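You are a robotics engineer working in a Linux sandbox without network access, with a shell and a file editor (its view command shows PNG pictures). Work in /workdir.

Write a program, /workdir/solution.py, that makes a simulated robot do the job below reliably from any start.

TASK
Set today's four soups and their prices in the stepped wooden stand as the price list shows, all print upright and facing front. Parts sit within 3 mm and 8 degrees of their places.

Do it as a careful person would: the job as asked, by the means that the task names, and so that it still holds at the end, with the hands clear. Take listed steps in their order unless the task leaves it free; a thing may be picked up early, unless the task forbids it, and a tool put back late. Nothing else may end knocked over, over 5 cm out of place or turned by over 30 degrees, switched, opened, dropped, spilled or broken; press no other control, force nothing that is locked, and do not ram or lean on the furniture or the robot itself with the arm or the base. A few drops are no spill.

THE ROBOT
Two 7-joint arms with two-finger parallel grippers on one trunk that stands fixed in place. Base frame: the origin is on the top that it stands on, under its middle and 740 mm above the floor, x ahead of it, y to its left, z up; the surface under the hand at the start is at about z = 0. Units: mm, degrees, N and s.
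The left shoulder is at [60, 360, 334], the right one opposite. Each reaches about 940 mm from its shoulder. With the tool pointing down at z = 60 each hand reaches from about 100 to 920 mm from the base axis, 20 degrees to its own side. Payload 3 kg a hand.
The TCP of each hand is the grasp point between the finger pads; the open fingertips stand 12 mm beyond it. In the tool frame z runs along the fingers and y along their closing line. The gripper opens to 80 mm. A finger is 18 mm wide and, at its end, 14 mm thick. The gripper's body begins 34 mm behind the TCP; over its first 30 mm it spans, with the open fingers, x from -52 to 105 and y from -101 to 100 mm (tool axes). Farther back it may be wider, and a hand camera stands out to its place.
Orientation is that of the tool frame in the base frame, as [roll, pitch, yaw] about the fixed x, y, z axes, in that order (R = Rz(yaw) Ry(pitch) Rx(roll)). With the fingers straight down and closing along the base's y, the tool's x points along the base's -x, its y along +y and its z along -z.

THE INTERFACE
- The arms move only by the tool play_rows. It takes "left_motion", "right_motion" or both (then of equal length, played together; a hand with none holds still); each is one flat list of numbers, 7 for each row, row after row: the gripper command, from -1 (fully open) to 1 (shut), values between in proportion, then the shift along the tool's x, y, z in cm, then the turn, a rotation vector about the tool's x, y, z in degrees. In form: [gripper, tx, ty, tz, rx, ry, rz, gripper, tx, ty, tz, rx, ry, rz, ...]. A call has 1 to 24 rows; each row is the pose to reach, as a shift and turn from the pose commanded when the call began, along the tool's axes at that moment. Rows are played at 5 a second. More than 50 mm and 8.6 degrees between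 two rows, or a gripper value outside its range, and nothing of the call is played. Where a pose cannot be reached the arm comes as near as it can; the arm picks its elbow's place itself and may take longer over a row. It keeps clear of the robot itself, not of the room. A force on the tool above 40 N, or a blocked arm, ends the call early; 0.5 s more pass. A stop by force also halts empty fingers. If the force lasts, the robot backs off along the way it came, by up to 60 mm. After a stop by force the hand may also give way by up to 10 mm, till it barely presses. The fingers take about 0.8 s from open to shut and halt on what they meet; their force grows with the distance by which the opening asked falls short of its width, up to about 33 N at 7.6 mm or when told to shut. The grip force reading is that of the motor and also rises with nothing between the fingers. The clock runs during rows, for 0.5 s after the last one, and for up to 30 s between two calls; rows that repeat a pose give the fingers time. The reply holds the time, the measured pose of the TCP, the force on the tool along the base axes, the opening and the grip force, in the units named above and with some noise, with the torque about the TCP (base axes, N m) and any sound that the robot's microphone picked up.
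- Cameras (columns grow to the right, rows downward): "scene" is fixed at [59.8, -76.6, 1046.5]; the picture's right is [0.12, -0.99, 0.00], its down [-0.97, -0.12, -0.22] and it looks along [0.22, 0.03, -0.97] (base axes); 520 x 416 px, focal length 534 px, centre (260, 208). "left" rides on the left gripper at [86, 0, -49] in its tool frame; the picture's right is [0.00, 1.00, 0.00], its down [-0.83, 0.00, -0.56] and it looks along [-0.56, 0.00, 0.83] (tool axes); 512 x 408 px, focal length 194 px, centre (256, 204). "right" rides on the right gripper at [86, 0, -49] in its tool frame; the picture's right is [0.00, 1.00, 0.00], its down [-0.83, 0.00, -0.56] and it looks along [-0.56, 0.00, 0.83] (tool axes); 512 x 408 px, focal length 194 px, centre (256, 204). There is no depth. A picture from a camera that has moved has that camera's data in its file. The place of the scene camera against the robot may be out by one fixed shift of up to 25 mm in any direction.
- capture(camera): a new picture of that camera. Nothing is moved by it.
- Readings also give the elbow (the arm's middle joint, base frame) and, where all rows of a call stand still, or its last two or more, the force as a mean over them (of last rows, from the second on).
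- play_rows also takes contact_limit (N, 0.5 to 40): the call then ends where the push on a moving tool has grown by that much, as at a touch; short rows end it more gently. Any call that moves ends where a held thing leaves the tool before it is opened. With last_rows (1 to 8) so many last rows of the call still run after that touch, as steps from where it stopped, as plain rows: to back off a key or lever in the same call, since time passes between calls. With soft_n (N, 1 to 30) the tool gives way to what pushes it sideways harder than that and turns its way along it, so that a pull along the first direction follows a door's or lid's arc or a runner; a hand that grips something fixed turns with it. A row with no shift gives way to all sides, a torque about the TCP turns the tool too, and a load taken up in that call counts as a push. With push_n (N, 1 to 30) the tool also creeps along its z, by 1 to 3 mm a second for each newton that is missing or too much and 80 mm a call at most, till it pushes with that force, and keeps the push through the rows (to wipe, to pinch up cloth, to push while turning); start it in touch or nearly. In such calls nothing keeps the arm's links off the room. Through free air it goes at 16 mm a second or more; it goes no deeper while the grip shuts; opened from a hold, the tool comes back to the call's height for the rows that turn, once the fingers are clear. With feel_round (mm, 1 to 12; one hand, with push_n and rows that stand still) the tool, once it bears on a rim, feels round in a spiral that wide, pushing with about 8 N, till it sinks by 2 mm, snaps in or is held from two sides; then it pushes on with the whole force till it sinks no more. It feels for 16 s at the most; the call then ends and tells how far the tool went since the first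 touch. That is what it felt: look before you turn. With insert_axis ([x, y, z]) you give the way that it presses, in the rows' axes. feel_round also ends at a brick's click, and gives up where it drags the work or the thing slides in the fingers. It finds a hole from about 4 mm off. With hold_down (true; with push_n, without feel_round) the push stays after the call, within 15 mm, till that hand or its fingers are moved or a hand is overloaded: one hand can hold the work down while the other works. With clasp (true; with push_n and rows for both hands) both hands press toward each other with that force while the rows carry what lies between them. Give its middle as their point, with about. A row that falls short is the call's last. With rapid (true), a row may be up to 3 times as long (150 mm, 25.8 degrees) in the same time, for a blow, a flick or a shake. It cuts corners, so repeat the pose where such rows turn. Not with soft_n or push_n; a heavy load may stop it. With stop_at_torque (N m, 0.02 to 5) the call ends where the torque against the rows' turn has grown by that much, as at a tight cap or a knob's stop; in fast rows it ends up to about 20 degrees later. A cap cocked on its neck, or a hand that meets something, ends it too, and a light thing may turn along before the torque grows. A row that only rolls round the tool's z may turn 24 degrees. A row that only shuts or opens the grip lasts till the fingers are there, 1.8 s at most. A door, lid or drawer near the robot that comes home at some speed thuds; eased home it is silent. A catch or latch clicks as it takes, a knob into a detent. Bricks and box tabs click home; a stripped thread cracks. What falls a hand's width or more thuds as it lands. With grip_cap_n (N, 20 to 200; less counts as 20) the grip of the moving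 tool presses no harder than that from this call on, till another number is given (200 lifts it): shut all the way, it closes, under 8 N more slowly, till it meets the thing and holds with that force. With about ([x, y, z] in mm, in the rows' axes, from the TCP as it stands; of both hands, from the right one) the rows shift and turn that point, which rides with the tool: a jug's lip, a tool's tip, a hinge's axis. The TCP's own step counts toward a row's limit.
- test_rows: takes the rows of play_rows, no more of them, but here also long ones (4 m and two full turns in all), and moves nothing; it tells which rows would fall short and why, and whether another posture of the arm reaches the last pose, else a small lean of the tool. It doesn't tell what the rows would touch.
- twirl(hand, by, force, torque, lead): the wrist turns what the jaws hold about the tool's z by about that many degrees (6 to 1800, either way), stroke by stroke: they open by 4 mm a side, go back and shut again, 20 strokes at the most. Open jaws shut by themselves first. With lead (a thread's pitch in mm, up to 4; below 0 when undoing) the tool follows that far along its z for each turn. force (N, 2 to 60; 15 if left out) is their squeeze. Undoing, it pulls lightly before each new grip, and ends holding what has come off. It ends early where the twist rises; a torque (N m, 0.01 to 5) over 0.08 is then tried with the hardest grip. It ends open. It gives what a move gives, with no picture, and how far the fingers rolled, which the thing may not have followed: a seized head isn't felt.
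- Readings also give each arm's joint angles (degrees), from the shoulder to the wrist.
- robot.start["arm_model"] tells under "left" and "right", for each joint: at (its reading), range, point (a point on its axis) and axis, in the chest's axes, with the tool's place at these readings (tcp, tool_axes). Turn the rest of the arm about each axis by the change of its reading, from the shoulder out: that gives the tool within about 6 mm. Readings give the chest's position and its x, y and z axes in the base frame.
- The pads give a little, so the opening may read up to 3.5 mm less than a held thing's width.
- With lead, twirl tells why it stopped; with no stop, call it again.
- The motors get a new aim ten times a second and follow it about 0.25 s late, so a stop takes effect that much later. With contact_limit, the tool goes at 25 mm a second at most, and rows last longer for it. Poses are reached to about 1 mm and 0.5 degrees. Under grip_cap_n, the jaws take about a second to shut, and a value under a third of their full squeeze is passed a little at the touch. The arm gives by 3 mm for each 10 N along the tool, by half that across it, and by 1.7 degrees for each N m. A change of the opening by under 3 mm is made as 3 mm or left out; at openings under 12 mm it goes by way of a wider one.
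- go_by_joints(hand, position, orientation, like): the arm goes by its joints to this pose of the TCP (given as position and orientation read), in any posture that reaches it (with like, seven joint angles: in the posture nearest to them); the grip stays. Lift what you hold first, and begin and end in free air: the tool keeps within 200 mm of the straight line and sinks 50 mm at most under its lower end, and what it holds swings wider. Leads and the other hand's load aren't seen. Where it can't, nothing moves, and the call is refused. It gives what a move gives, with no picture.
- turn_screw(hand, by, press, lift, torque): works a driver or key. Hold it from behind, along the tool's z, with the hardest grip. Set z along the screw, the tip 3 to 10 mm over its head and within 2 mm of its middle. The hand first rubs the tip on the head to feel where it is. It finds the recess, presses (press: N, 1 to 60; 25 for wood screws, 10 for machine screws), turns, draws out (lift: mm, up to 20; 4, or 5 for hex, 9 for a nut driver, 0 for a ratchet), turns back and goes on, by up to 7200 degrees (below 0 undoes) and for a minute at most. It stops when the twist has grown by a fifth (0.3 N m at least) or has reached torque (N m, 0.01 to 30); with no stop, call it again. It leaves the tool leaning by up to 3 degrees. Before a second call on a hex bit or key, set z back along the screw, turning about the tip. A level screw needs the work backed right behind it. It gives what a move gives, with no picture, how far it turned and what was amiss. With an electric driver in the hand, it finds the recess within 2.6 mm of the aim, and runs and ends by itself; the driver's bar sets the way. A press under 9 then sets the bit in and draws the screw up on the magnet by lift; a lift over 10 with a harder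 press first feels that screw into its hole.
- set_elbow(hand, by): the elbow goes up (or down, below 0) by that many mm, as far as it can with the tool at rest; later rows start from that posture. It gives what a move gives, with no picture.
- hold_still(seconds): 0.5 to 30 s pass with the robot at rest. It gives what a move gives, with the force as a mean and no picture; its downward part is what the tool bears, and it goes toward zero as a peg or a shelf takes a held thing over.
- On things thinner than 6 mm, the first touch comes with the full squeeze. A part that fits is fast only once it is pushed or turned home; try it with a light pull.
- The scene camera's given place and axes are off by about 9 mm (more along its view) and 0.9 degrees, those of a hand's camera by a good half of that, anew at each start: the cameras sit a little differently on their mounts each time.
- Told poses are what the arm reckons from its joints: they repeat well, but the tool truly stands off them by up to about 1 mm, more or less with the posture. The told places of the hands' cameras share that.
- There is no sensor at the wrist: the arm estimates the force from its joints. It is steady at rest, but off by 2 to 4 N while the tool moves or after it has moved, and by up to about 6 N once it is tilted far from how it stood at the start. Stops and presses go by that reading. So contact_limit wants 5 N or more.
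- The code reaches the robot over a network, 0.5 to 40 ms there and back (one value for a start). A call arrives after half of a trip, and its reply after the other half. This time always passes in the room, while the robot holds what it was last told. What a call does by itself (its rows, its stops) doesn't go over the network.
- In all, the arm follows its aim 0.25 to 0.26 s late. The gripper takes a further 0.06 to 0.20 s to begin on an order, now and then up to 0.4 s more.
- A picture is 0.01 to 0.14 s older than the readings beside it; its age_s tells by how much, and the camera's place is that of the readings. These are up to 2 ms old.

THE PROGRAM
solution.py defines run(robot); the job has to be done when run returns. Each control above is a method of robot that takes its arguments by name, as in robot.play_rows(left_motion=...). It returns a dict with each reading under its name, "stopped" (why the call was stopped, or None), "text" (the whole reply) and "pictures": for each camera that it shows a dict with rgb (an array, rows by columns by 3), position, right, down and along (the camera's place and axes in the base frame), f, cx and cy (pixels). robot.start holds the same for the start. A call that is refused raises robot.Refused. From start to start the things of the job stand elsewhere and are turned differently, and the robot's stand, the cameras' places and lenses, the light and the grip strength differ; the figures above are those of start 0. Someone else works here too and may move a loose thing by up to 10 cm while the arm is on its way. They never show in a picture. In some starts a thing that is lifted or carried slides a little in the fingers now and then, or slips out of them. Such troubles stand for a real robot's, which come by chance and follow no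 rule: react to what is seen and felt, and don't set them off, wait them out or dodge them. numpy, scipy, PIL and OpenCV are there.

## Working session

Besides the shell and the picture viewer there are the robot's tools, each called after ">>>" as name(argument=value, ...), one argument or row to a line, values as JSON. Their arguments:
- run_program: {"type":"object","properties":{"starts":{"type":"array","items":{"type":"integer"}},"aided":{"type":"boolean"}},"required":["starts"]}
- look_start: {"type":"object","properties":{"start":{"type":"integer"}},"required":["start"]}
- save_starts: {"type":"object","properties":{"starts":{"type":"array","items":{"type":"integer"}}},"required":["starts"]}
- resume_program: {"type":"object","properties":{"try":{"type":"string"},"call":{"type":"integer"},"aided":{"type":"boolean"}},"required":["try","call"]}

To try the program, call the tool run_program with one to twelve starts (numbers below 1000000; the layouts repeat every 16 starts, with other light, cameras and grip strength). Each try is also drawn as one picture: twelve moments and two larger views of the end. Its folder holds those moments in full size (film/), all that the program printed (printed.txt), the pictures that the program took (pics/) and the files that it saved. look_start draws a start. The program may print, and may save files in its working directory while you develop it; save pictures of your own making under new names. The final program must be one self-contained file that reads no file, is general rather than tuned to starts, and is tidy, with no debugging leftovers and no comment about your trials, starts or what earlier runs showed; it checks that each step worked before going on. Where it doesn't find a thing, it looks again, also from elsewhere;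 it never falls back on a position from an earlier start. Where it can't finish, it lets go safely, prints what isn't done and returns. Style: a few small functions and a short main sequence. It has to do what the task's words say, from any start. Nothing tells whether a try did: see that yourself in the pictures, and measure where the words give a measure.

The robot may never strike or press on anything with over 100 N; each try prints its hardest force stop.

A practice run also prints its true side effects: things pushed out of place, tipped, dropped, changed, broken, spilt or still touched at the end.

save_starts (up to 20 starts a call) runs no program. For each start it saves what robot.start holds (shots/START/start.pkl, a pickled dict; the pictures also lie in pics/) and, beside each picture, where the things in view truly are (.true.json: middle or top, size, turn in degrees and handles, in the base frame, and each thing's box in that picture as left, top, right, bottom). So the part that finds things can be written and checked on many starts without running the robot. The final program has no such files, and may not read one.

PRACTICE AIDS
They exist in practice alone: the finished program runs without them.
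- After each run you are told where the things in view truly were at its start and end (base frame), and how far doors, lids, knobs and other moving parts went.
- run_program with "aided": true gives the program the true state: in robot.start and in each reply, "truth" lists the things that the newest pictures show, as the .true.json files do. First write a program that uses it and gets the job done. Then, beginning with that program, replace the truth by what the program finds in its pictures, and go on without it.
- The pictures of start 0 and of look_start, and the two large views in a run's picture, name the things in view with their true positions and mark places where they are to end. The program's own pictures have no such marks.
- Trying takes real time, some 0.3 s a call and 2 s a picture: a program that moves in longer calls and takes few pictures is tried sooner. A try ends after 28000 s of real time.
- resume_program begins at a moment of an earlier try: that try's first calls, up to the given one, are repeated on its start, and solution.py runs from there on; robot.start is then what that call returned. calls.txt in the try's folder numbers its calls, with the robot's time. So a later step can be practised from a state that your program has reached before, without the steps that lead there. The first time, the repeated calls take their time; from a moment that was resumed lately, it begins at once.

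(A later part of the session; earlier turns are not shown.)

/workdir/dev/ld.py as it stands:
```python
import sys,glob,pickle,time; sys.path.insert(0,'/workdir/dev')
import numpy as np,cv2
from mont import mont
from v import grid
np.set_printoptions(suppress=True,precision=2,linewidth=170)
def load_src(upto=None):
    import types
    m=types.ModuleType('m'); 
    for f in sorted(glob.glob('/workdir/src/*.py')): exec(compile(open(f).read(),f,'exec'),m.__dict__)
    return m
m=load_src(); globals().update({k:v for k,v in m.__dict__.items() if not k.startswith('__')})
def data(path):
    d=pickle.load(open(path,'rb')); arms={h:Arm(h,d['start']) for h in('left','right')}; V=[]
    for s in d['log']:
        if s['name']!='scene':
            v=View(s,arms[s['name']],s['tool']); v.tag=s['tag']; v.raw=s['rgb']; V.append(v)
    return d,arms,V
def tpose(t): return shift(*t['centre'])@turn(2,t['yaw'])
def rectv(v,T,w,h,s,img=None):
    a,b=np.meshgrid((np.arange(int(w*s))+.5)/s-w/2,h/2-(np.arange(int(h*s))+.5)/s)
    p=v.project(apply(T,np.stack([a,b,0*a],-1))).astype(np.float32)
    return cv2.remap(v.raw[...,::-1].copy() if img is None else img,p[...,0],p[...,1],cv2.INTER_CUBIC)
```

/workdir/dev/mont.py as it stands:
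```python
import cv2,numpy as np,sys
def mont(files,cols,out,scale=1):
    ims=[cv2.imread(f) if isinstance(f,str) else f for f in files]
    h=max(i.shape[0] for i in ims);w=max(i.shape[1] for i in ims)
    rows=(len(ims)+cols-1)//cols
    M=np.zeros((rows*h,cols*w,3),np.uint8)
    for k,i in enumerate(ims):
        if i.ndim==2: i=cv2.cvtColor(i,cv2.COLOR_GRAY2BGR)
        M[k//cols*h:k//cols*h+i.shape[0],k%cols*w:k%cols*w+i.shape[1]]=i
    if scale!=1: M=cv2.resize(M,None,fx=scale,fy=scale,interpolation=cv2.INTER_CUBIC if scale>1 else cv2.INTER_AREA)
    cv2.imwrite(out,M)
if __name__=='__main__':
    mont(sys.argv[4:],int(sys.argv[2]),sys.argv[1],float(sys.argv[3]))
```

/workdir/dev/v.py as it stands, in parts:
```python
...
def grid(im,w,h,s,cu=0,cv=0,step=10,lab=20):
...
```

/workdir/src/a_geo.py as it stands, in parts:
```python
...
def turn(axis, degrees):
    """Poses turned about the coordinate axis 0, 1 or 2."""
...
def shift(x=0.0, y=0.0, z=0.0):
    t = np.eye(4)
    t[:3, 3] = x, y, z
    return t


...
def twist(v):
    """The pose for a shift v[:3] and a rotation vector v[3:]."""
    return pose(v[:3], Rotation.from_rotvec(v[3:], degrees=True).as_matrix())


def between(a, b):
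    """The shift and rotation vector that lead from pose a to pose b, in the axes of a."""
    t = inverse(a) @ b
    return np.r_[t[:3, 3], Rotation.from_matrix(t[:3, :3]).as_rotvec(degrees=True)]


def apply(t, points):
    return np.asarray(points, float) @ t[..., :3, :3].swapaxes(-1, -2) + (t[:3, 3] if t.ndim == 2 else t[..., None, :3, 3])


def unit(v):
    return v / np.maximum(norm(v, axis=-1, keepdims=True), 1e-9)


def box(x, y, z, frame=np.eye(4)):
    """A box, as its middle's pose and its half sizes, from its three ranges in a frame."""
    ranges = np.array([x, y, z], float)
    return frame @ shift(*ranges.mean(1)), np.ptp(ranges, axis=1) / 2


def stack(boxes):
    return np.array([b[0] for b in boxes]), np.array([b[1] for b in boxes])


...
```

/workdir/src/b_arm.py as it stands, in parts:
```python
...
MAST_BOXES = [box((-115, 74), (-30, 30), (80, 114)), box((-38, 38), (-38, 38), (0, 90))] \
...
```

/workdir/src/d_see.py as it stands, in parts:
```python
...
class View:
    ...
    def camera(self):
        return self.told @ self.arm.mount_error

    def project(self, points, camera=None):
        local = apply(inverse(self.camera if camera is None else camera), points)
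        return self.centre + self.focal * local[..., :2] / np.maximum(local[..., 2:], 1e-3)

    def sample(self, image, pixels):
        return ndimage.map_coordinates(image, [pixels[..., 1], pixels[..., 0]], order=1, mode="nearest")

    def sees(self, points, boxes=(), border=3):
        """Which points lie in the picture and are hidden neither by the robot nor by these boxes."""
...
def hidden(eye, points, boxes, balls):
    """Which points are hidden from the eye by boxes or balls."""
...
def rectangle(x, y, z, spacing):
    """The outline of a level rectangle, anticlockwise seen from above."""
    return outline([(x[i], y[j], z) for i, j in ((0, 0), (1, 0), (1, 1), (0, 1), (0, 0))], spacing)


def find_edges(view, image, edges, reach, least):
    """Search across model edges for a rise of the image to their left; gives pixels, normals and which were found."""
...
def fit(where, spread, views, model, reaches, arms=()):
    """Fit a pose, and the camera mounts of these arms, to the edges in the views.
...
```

View /workdir/dev/a.png

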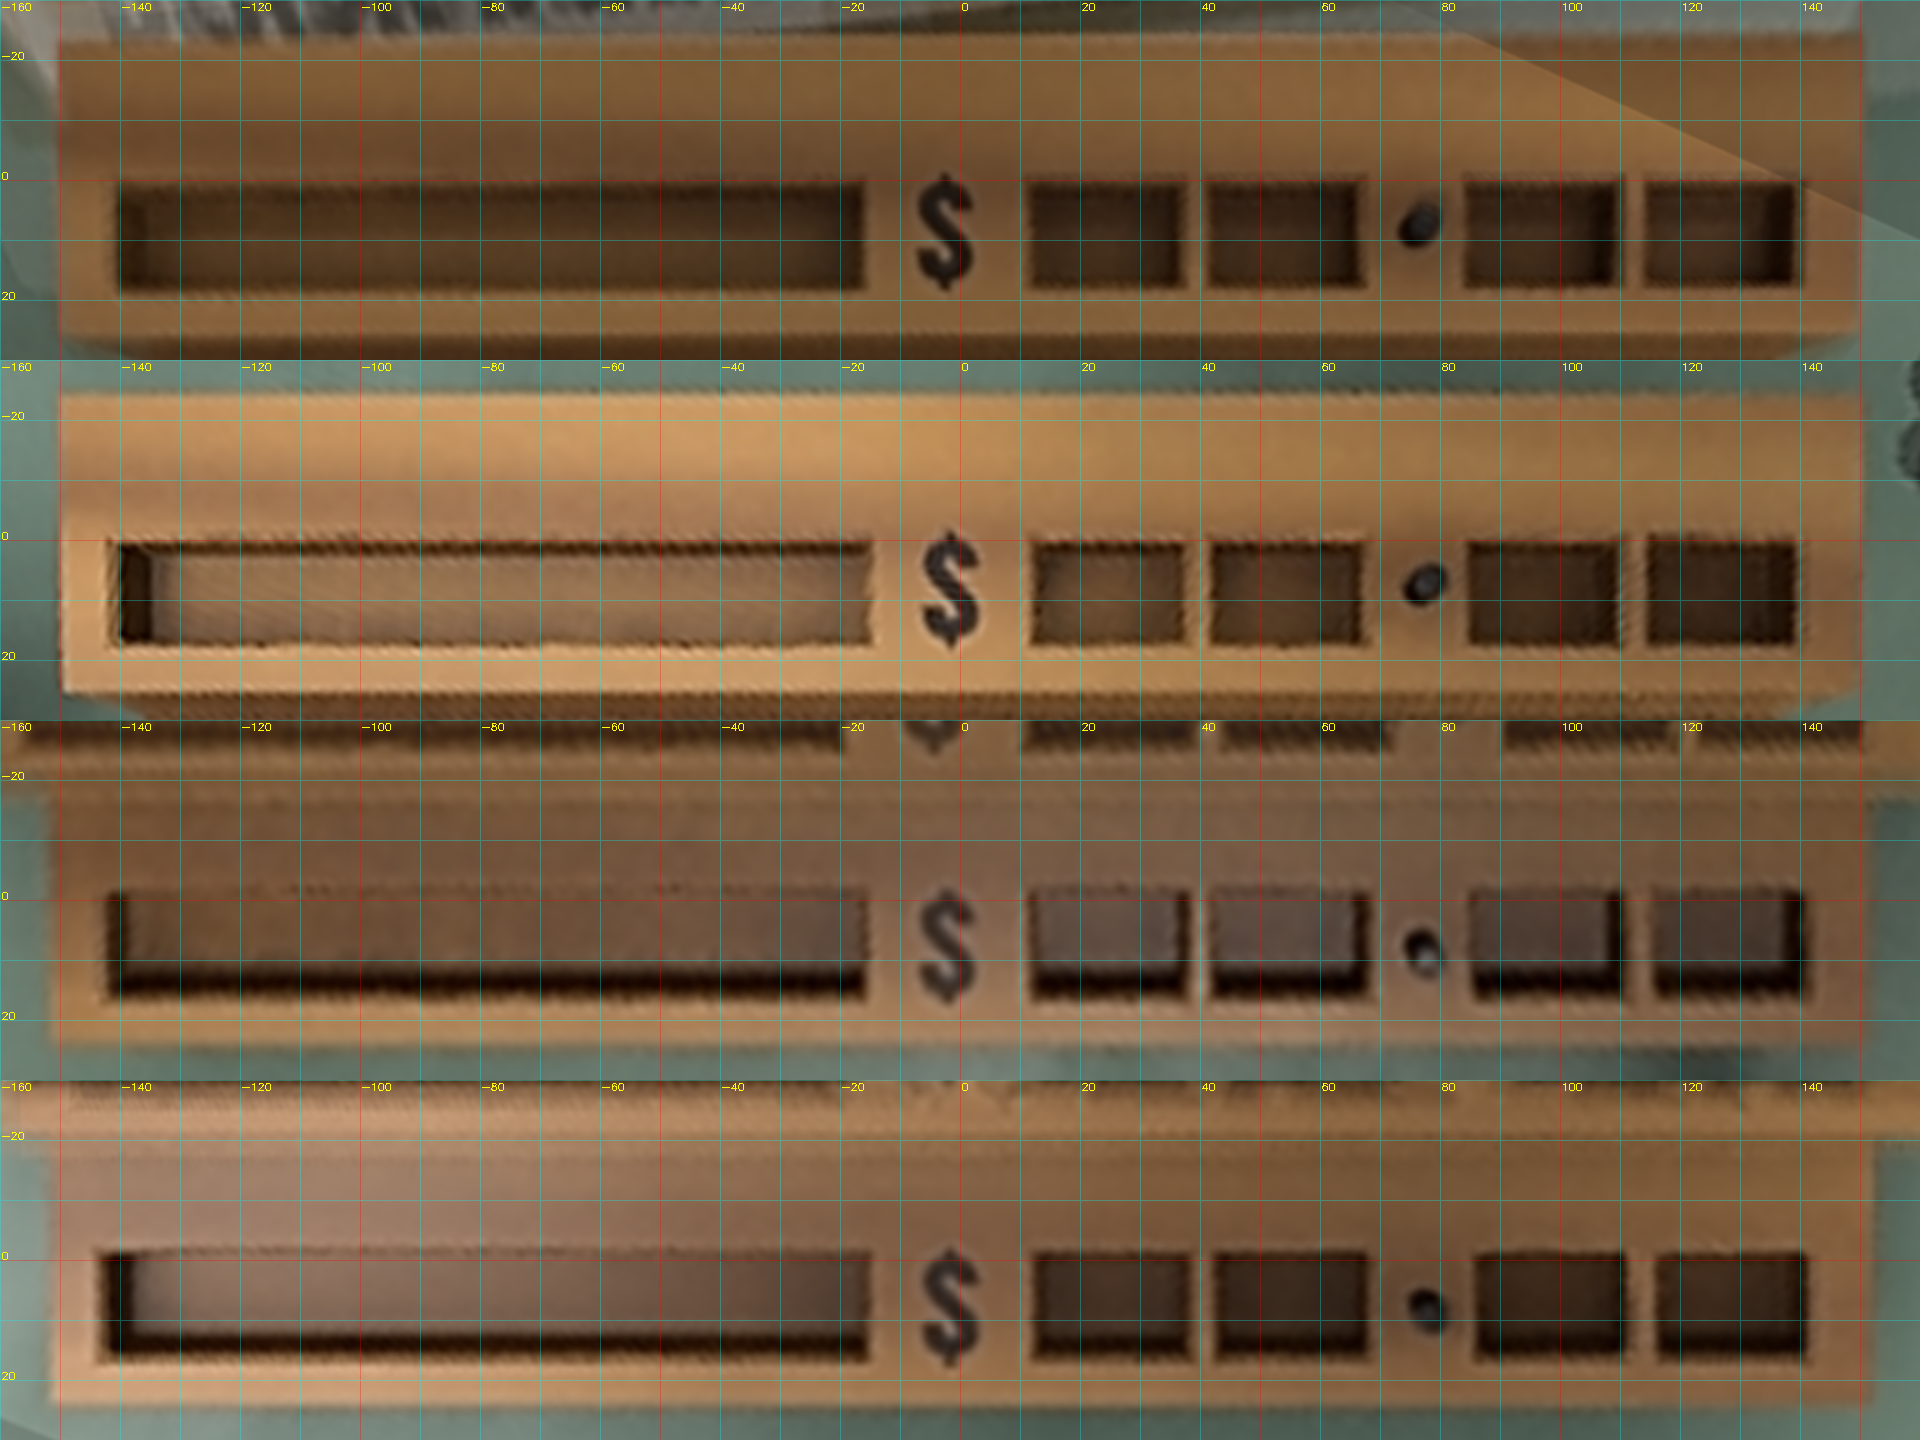

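```bash
cd /workdir; cat > dev/t2.py <<'E'
from ld import *
from scipy.optimize import least_squares
names='z0 dz L y0 dy py ph nx nw p1 p2 p3 p4 pw'.split()
g=np.array([24,20,151,-100,50,16.5,9,-78.5,63.5,24.5,54.5,97.5,127.5,13])
def build(g):
    z0,dz,L,y0,dy,py,ph,nx,nw,p1,p2,p3,p4,pw=g
    def rect(x,y,z,n,k):
        c=np.array([(x[i],y[j],z) for i,j in ((0,0),(1,0),(1,1),(0,1),(0,0))]); o=[]
        for a,b,nn in zip(c[:-1],c[1:],(n,k,n,k)): o+=[(a+(b-a)*s,unit(b-a)) for s in (np.arange(nn)+.7)/(nn+.4)]
        return np.array(o)
    O=np.concatenate([rect((-L,L),(y0+dy*i,y0+dy*i+dy),z0+dz*i,36,6) for i in range(4)])
    P=np.concatenate([rect((c-w,c+w),(y0+dy*i+py-ph,y0+dy*i+py+ph),z0+dz*i,n,2) for i in range(4) for c,w,n in ((nx,nw,14),(p1,pw,3),(p2,pw,3),(p3,pw,3),(p4,pw,3))])
    P[:,1]*=-1
    return O,P
def steps(T): return [box((-150.5,150.5),(-99.5+50*i,99.5),(0,g[0]+g[1]*i),T) for i in range(4)]
D=[]
for s in range(16,24):
    d,arms,V=data(f'runs/006_start{s}/log.pkl'); D.append([shift(z=-44)@tpose(d['truth'][0]),arms,[v for v in V if v.tag in('stand',)],shift(z=-44)@tpose(d['truth'][0])])
    for v in V: v.lg=np.log(v.grey+10)
def sel(v,T,O,P):
    out=np.cross(O[:,1],[0,0,1]); ok=v.sees(apply(T,O[:,0]),steps(T))
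    Q=apply(T,O[:,0]+3*out); eye=v.camera[:3,3]; G=eye+(Q-eye)*(eye[2]/(eye[2]-Q[:,2:]))
    ok&=~hidden(eye,G,steps(T),[])
    return ok,v.sees(apply(T,P[:,0]),steps(T))
for it in range(3):
    O,P=build(g); M=[]
    def model(v,T):
        a,b=sel(v,T,O,P); return [(v.redness,O[a],0.02)]+([(v.lg,P[b],.04)] if v.fine else [])
    for k,dd in enumerate(D):
        T,arms,S,T0=dd
        for v in S: v.fine=False
        if it==0: T,sh=fit(T,[20,20,0,0,0,5],S,model,[12,8,5,3],list(arms.values()))
        for v in S: v.fine=True
        T,sh=fit(T,[20,20,0,0,0,5],S,model,[2,2],list(arms.values())); dd[0]=T
        for v in S:
            a,b=sel(v,T,O,P)
            for grp,(im,Ee,ok,le) in enumerate(((v.redness,O,a,.02),(v.lg,P,b,.04))):
                mv=np.stack([apply(T,Ee[ok,0]),Ee[ok,1]@T[:3,:3].T],1); px,n,f=find_edges(v,im,mv,2,le)
                M.append((k,v,grp,np.nonzero(ok)[0][f],px[f],n[f]))
    def res(x):
        G=build(x[:14]); r=[]
        for k,v,grp,idx,px,n in M:
            y=x[14+18*k:32+18*k]; T=D[k][0]@twist(y[:6]); e=y[6:12] if v.arm.name=='left' else y[12:]
            r.append(((v.project(apply(T,G[grp][idx,0]),v.camera@twist(e))-px)*n).sum(1))
        y=x[14:].reshape(-1,18)
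        return np.concatenate(r+[y[:,3:5].ravel()*30,y[:,2]*30,[(x[3]+2*x[4])*100]])
    x=np.r_[g,np.zeros(18*8)]
    for _ in range(2):
        r=res(x); J=np.array([(res(x+1e-3*e)-r)/1e-3 for e in np.eye(len(x))]).T; w=1/(1+(r/.7)**2); w[-25:]=1
        x=x-np.linalg.solve(J.T*w@J+1e-6*np.eye(len(x)),J.T*w@r)
    g=x[:14]; print(dict(zip(names,g.round(2).tolist())),np.median(np.abs(res(x))))
for T,arms,S,T0 in D: print(between(T0,T),[between(np.eye(4),a.mount_error) for a in arms.values()])
E
time python3 dev/t2.py
```

```text
{'z0': 20.61, 'dz': 20.3, 'L': 153.84, 'y0': -101.74, 'dy': 50.87, 'py': 17.36, 'ph': 8.94, 'nx': -79.63, 'nw': 63.93, 'p1': 25.28, 'p2': 55.58, 'p3': 99.19, 'p4': 129.62, 'pw': 12.77} 0.340355287928499
{'z0': 19.96, 'dz': 20.37, 'L': 154.68, 'y0': -102.26, 'dy': 51.13, 'py': 17.6, 'ph': 8.95, 'nx': -80.04, 'nw': 64.19, 'p1': 25.47, 'p2': 55.9, 'p3': 99.7, 'p4': 130.25, 'pw': 12.77} 0.327953365698604
{'z0': 19.87, 'dz': 20.38, 'L': 154.8, 'y0': -102.32, 'dy': 51.16, 'py': 17.65, 'ph': 8.95, 'nx': -80.1, 'nw': 64.23, 'p1': 25.49, 'p2': 55.94, 'p3': 99.77, 'p4': 130.34, 'pw': 12.77} 0.32912978037572493
[-0.61  0.13 -0.    0.    0.   -0.24] [array([-2.32,  0.57,  0.35,  0.23,  0.04,  0.34]), array([-3.59, -2.38, -1.99,  0.07,  0.07,  0.23])]
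[-0.33 -0.39 -0.   -0.   -0.    0.04] [array([-1.55,  2.66, -7.62, -0.03,  0.47,  0.32]), array([ -3.4 ,   2.06, -10.82,  -0.31,  -0.38,   0.17])]
[-0.11 -0.47 -0.   -0.   -0.   -0.02] [array([-0.37,  2.79, -3.31,  0.25,  0.  ,  0.42]), array([-0.55,  3.32,  0.45,  0.13,  0.01,  0.06])]
[-0.67 -0.57 -0.    0.    0.    0.31] [array([  4.13,   4.72, -12.09,   0.13,   0.14,   0.1 ]), array([ 1.31, -1.99,  3.37,  0.05,  0.12, -0.34])]
[ 0.49 -0.79 -0.   -0.   -0.   -0.18] [array([ 2.29,  5.2 , -3.21,  0.15, -0.37, -0.05]), array([-0.81,  4.4 , -9.69,  0.12,  0.03, -0.13])]
[ 0.15 -0.32 -0.    0.    0.   -0.16] [array([4.06, 1.74, 2.63, 0.18, 0.42, 0.26]), array([ 2.65,  4.02, 10.8 , -0.19,  0.15, -0.16])]
[ 0.65 -0.49 -0.   -0.    0.   -0.22] [array([ 1.93,  4.48, -8.14, -0.36, -0.17, -0.06]), array([-0.43,  1.65, -3.21,  0.54,  0.5 ,  0.06])]
[-0.86 -0.35 -0.    0.   -0.   -0.5 ] [array([-1.26, -1.73, -6.32,  0.27,  0.13, -0.26]), array([ 4.56, -0.2 , -1.69,  0.31, -0.28,  0.05])]
real	0m15.994s
user	0m18.760s
sys	0m0.500s
```

```bash
cd /workdir; python3 - <<'E'
s=open('dev/t2.py').read()
s=s.replace("if v.tag in('stand',)]","if v.tag in('stand','over','part')]")
s=s.replace("r.append(((v.project(apply(T,G[grp][idx,0]),v.camera@twist(e))-px)*n).sum(1))","u=(v.project(apply(T,G[grp][idx,0]),v.camera@twist(e))-v.centre); u=u*(1+x[-1]*.01+x[-2]*.01*(u**2).sum(1,keepdims=True)/194**2); r.append(((u+v.centre-px)*n).sum(1))")
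s=s.replace("y=x[14:].reshape","y=x[14:-2].reshape").replace("np.zeros(18*8)]","np.zeros(18*8+2)]").replace("np.median(np.abs(res(x))))","np.median(np.abs(res(x))),x[-2:])")
open('dev/t2.py','w').write(s)
E
time python3 dev/t2.py
```

```text
{'z0': 21.33, 'dz': 20.01, 'L': 151.61, 'y0': -100.31, 'dy': 50.16, 'py': 17.13, 'ph': 8.79, 'nx': -78.59, 'nw': 63.04, 'p1': 24.92, 'p2': 54.81, 'p3': 97.78, 'p4': 127.79, 'pw': 12.57} 0.3401796334468567 [0.06 0.03]
{'z0': 20.74, 'dz': 20.0, 'L': 151.81, 'y0': -100.39, 'dy': 50.2, 'py': 17.28, 'ph': 8.75, 'nx': -78.63, 'nw': 62.98, 'p1': 24.99, 'p2': 54.9, 'p3': 97.86, 'p4': 127.83, 'pw': 12.48} 0.33022352006520095 [0.04 0.09]
{'z0': 20.62, 'dz': 19.99, 'L': 151.87, 'y0': -100.4, 'dy': 50.2, 'py': 17.31, 'ph': 8.74, 'nx': -78.64, 'nw': 62.98, 'p1': 25.01, 'p2': 54.93, 'p3': 97.9, 'p4': 127.87, 'pw': 12.47} 0.33282908684108725 [0.04 0.1 ]
[-0.56  0.05 -0.    0.   -0.   -0.17] [array([-2.51, -1.54,  3.98, -0.02,  0.11,  0.27]), array([-3.77, -4.13,  2.02, -0.1 ,  0.14,  0.2 ])]
[-0.37 -0.41  0.   -0.    0.    0.05] [array([-1.45,  1.07, -3.34, -0.14,  0.46,  0.29]), array([-3.2 ,  0.39, -6.19, -0.38, -0.42,  0.22])]
[-0.08 -0.48 -0.   -0.    0.    0.07] [array([-0.01,  0.99,  0.95,  0.09, -0.04,  0.3 ]), array([-0.37,  1.51,  4.39, -0.02, -0.02, -0.02])]
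[-0.64 -0.59 -0.   -0.    0.   -0.01] [array([ 3.89,  2.63, -7.99, -0.09,  0.08,  0.43]), array([ 2.22, -3.1 ,  7.6 ,  0.03, -0.17, -0.08])]
[ 0.51 -0.83 -0.   -0.   -0.   -0.14] [array([ 2.37,  4.17,  1.04,  0.16, -0.41, -0.06]), array([-0.82,  2.92, -5.42,  0.04,  0.05, -0.19])]
[ 0.14 -0.32 -0.    0.    0.   -0.1 ] [array([3.94, 0.28, 6.75, 0.1 , 0.43, 0.23]), array([ 2.28,  3.01, 14.83, -0.17,  0.22, -0.15])]
[ 0.7  -0.54 -0.   -0.    0.   -0.39] [array([ 1.84,  2.98, -3.72, -0.42, -0.2 ,  0.09]), array([0.29, 0.26, 0.98, 0.47, 0.3 , 0.22])]
[-0.87 -0.33 -0.    0.   -0.   -0.35] [array([-1.16, -2.72, -1.88,  0.27,  0.16, -0.42]), array([ 4.21, -1.53,  2.34,  0.24, -0.18, -0.1 ])]
real	0m31.621s
user	0m35.411s
sys	0m1.313s
```

```bash
cd /workdir; cat > src/e_stand.py <<'E'

# ------------------------------------------------------------------ the stand

BLOCK, BAR = np.array([12.0, 8, 18]), np.array([62.5, 8, 18])  # half sizes
STAND_HALF_LENGTH, POCKET_DEPTH = 151.0, 10.0
STEP_FRONTS, STEP_TOPS = np.array([-100.0, -50, 0, 50]), np.array([22.0, 42, 62, 82])
POCKET_X, POCKET_Y = (-78.6, 25.0, 55.0, 97.9, 127.9), STEP_FRONTS + 17.1
STEP_EDGES = np.concatenate([rectangle((-151.5, 151.5), (y - 0.4, y + 50.4), z, 8) for y, z in zip(STEP_FRONTS, STEP_TOPS)])
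POCKET_EDGES = np.concatenate([rectangle((x - half, x + half), (y + 8.75, y - 8.75), z, 7)
                               for y, z in zip(POCKET_Y, STEP_TOPS) for x, half in zip(POCKET_X, [63] + [12.5] * 4)])


def stand_boxes(stand):
    return [box((-STAND_HALF_LENGTH, STAND_HALF_LENGTH), (y, 100), (0, z), stand) for y, z in zip(STEP_FRONTS, STEP_TOPS)]


def stand_model(things=(), pockets=True):
    """The stand's edges for fit(): its outline against the table and the pockets' rims."""
    def model(view, stand):
        steps, eye = stand_boxes(stand), view.camera[:3, 3]
        screens = steps + list(things) + MAST_BOXES
        beside = apply(stand, STEP_EDGES[:, 0] + 3 * np.cross(STEP_EDGES[:, 1], [0, 0, 1]))
        behind = eye + (beside - eye) * eye[2] / (eye[2] - beside[:, 2:])
        free = view.sees(apply(stand, STEP_EDGES[:, 0]), screens) & ~hidden(eye, behind, steps, ())
        rims = view.sees(apply(stand, POCKET_EDGES[:, 0]), screens) & pockets
        return [(view.redness, STEP_EDGES[free], 0.02), (view.light, POCKET_EDGES[rims], 0.04)]
    return model

E
sed -i 's/^        self.redness = .*/&\n        self.light = np.log(self.grey + 10)/' src/d_see.py
cat >> dev/ld.py <<'E'
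def calibrated(s,run='006'):
    d,arms,V=data(f'/workdir/runs/{run}_start{s}/log.pkl'); T=shift(z=-44)@tpose(d['truth'][0])
    S=[v for v in V if v.tag in('stand','over')]
    T,_=fit(T,[20,20,0,0,0,5],S,stand_model(pockets=False),[12,8,5,3],list(arms.values()))
    T,sh=fit(T,[20,20,0,0,0,5],S,stand_model(),[2,2,2],list(arms.values()))
    return d,arms,V,T,sh
E
cat > dev/t3.py <<'E'
from ld import *
from scipy.optimize import minimize
o=[]
for s in range(16,24):
    d,arms,V,T,sh=calibrated(s)
    ref=[v for v in V if v.tag=='list'][0]; oth=[v for v in V if v.tag in('over','stand')]
    yc={16:-65}.get(s,ref.camera[1,3])
    a,b=np.meshgrid(np.arange(-110,111,3.),np.arange(30,220,3.)); P=np.stack([a,b,0*a],-1).reshape(-1,3)
    def F(x): return shift(x[0],yc)@turn(2,x[1]-90)@turn(0,x[2])
    def cost(x,bl):
        X=apply(F(x),P); r=ref.sample(ref.b[bl],ref.project(X)); c=[]
        for v in oth:
            ok=v.ok
            if ok.sum()>1500: c.append(np.corrcoef(r[ok],v.sample(v.b[bl],v.project(X[ok])))[0,1])
        return -np.mean(c)
    for v in V: v.b=[cv2.GaussianBlur(v.grey,(0,0),k) for k in(3,1)]; v.ok=v.sees(apply(F([560,0,62]),P),stand_boxes(T),15)
    best=min(([x0,y,62] for x0 in range(480,620,10) for y in(-10,-5,0,5,10)),key=lambda x:cost(x,0))
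    for bl in (0,1): r=minimize(cost,best,args=(bl,),method='Powell',options=dict(xtol=.05,ftol=1e-4)); best=r.x
    print(s,round(sh,2),best,r.fun,yc)
    if s in(16,): o.append(grid(rectv(ref,F(best)@shift(0,150),440,330,3.4),440,330,3.4,0,-150,10,20))
mont(o,1,'dev/a.png')
E
python3 dev/t3.py
```

```text
16 0.94 [534.5    0.02  59.86] -0.916473637060248 -65
17 0.91 [525.28  -0.48  60.92] -0.878488677204633 -100.69799530126392
18 0.94 [495.08   4.7   60.04] -0.8460105020182727 -41.42055454409236
19 0.92 [535.65  -0.07  60.24] -0.8954307517763951 142.4161011489843
20 0.97 [534.43   0.33  59.85] -0.9111797389891823 -61.42112884381668
21 0.97 [532.71   0.06  59.51] -0.9237568157526759 -39.57749112754018
22 0.92 [473.28  -2.43  60.05] -0.9321588183835093 203.88313624284547
23 0.97 [523.22  -1.24  59.87] -0.921097959187803 108.06963383626136
```

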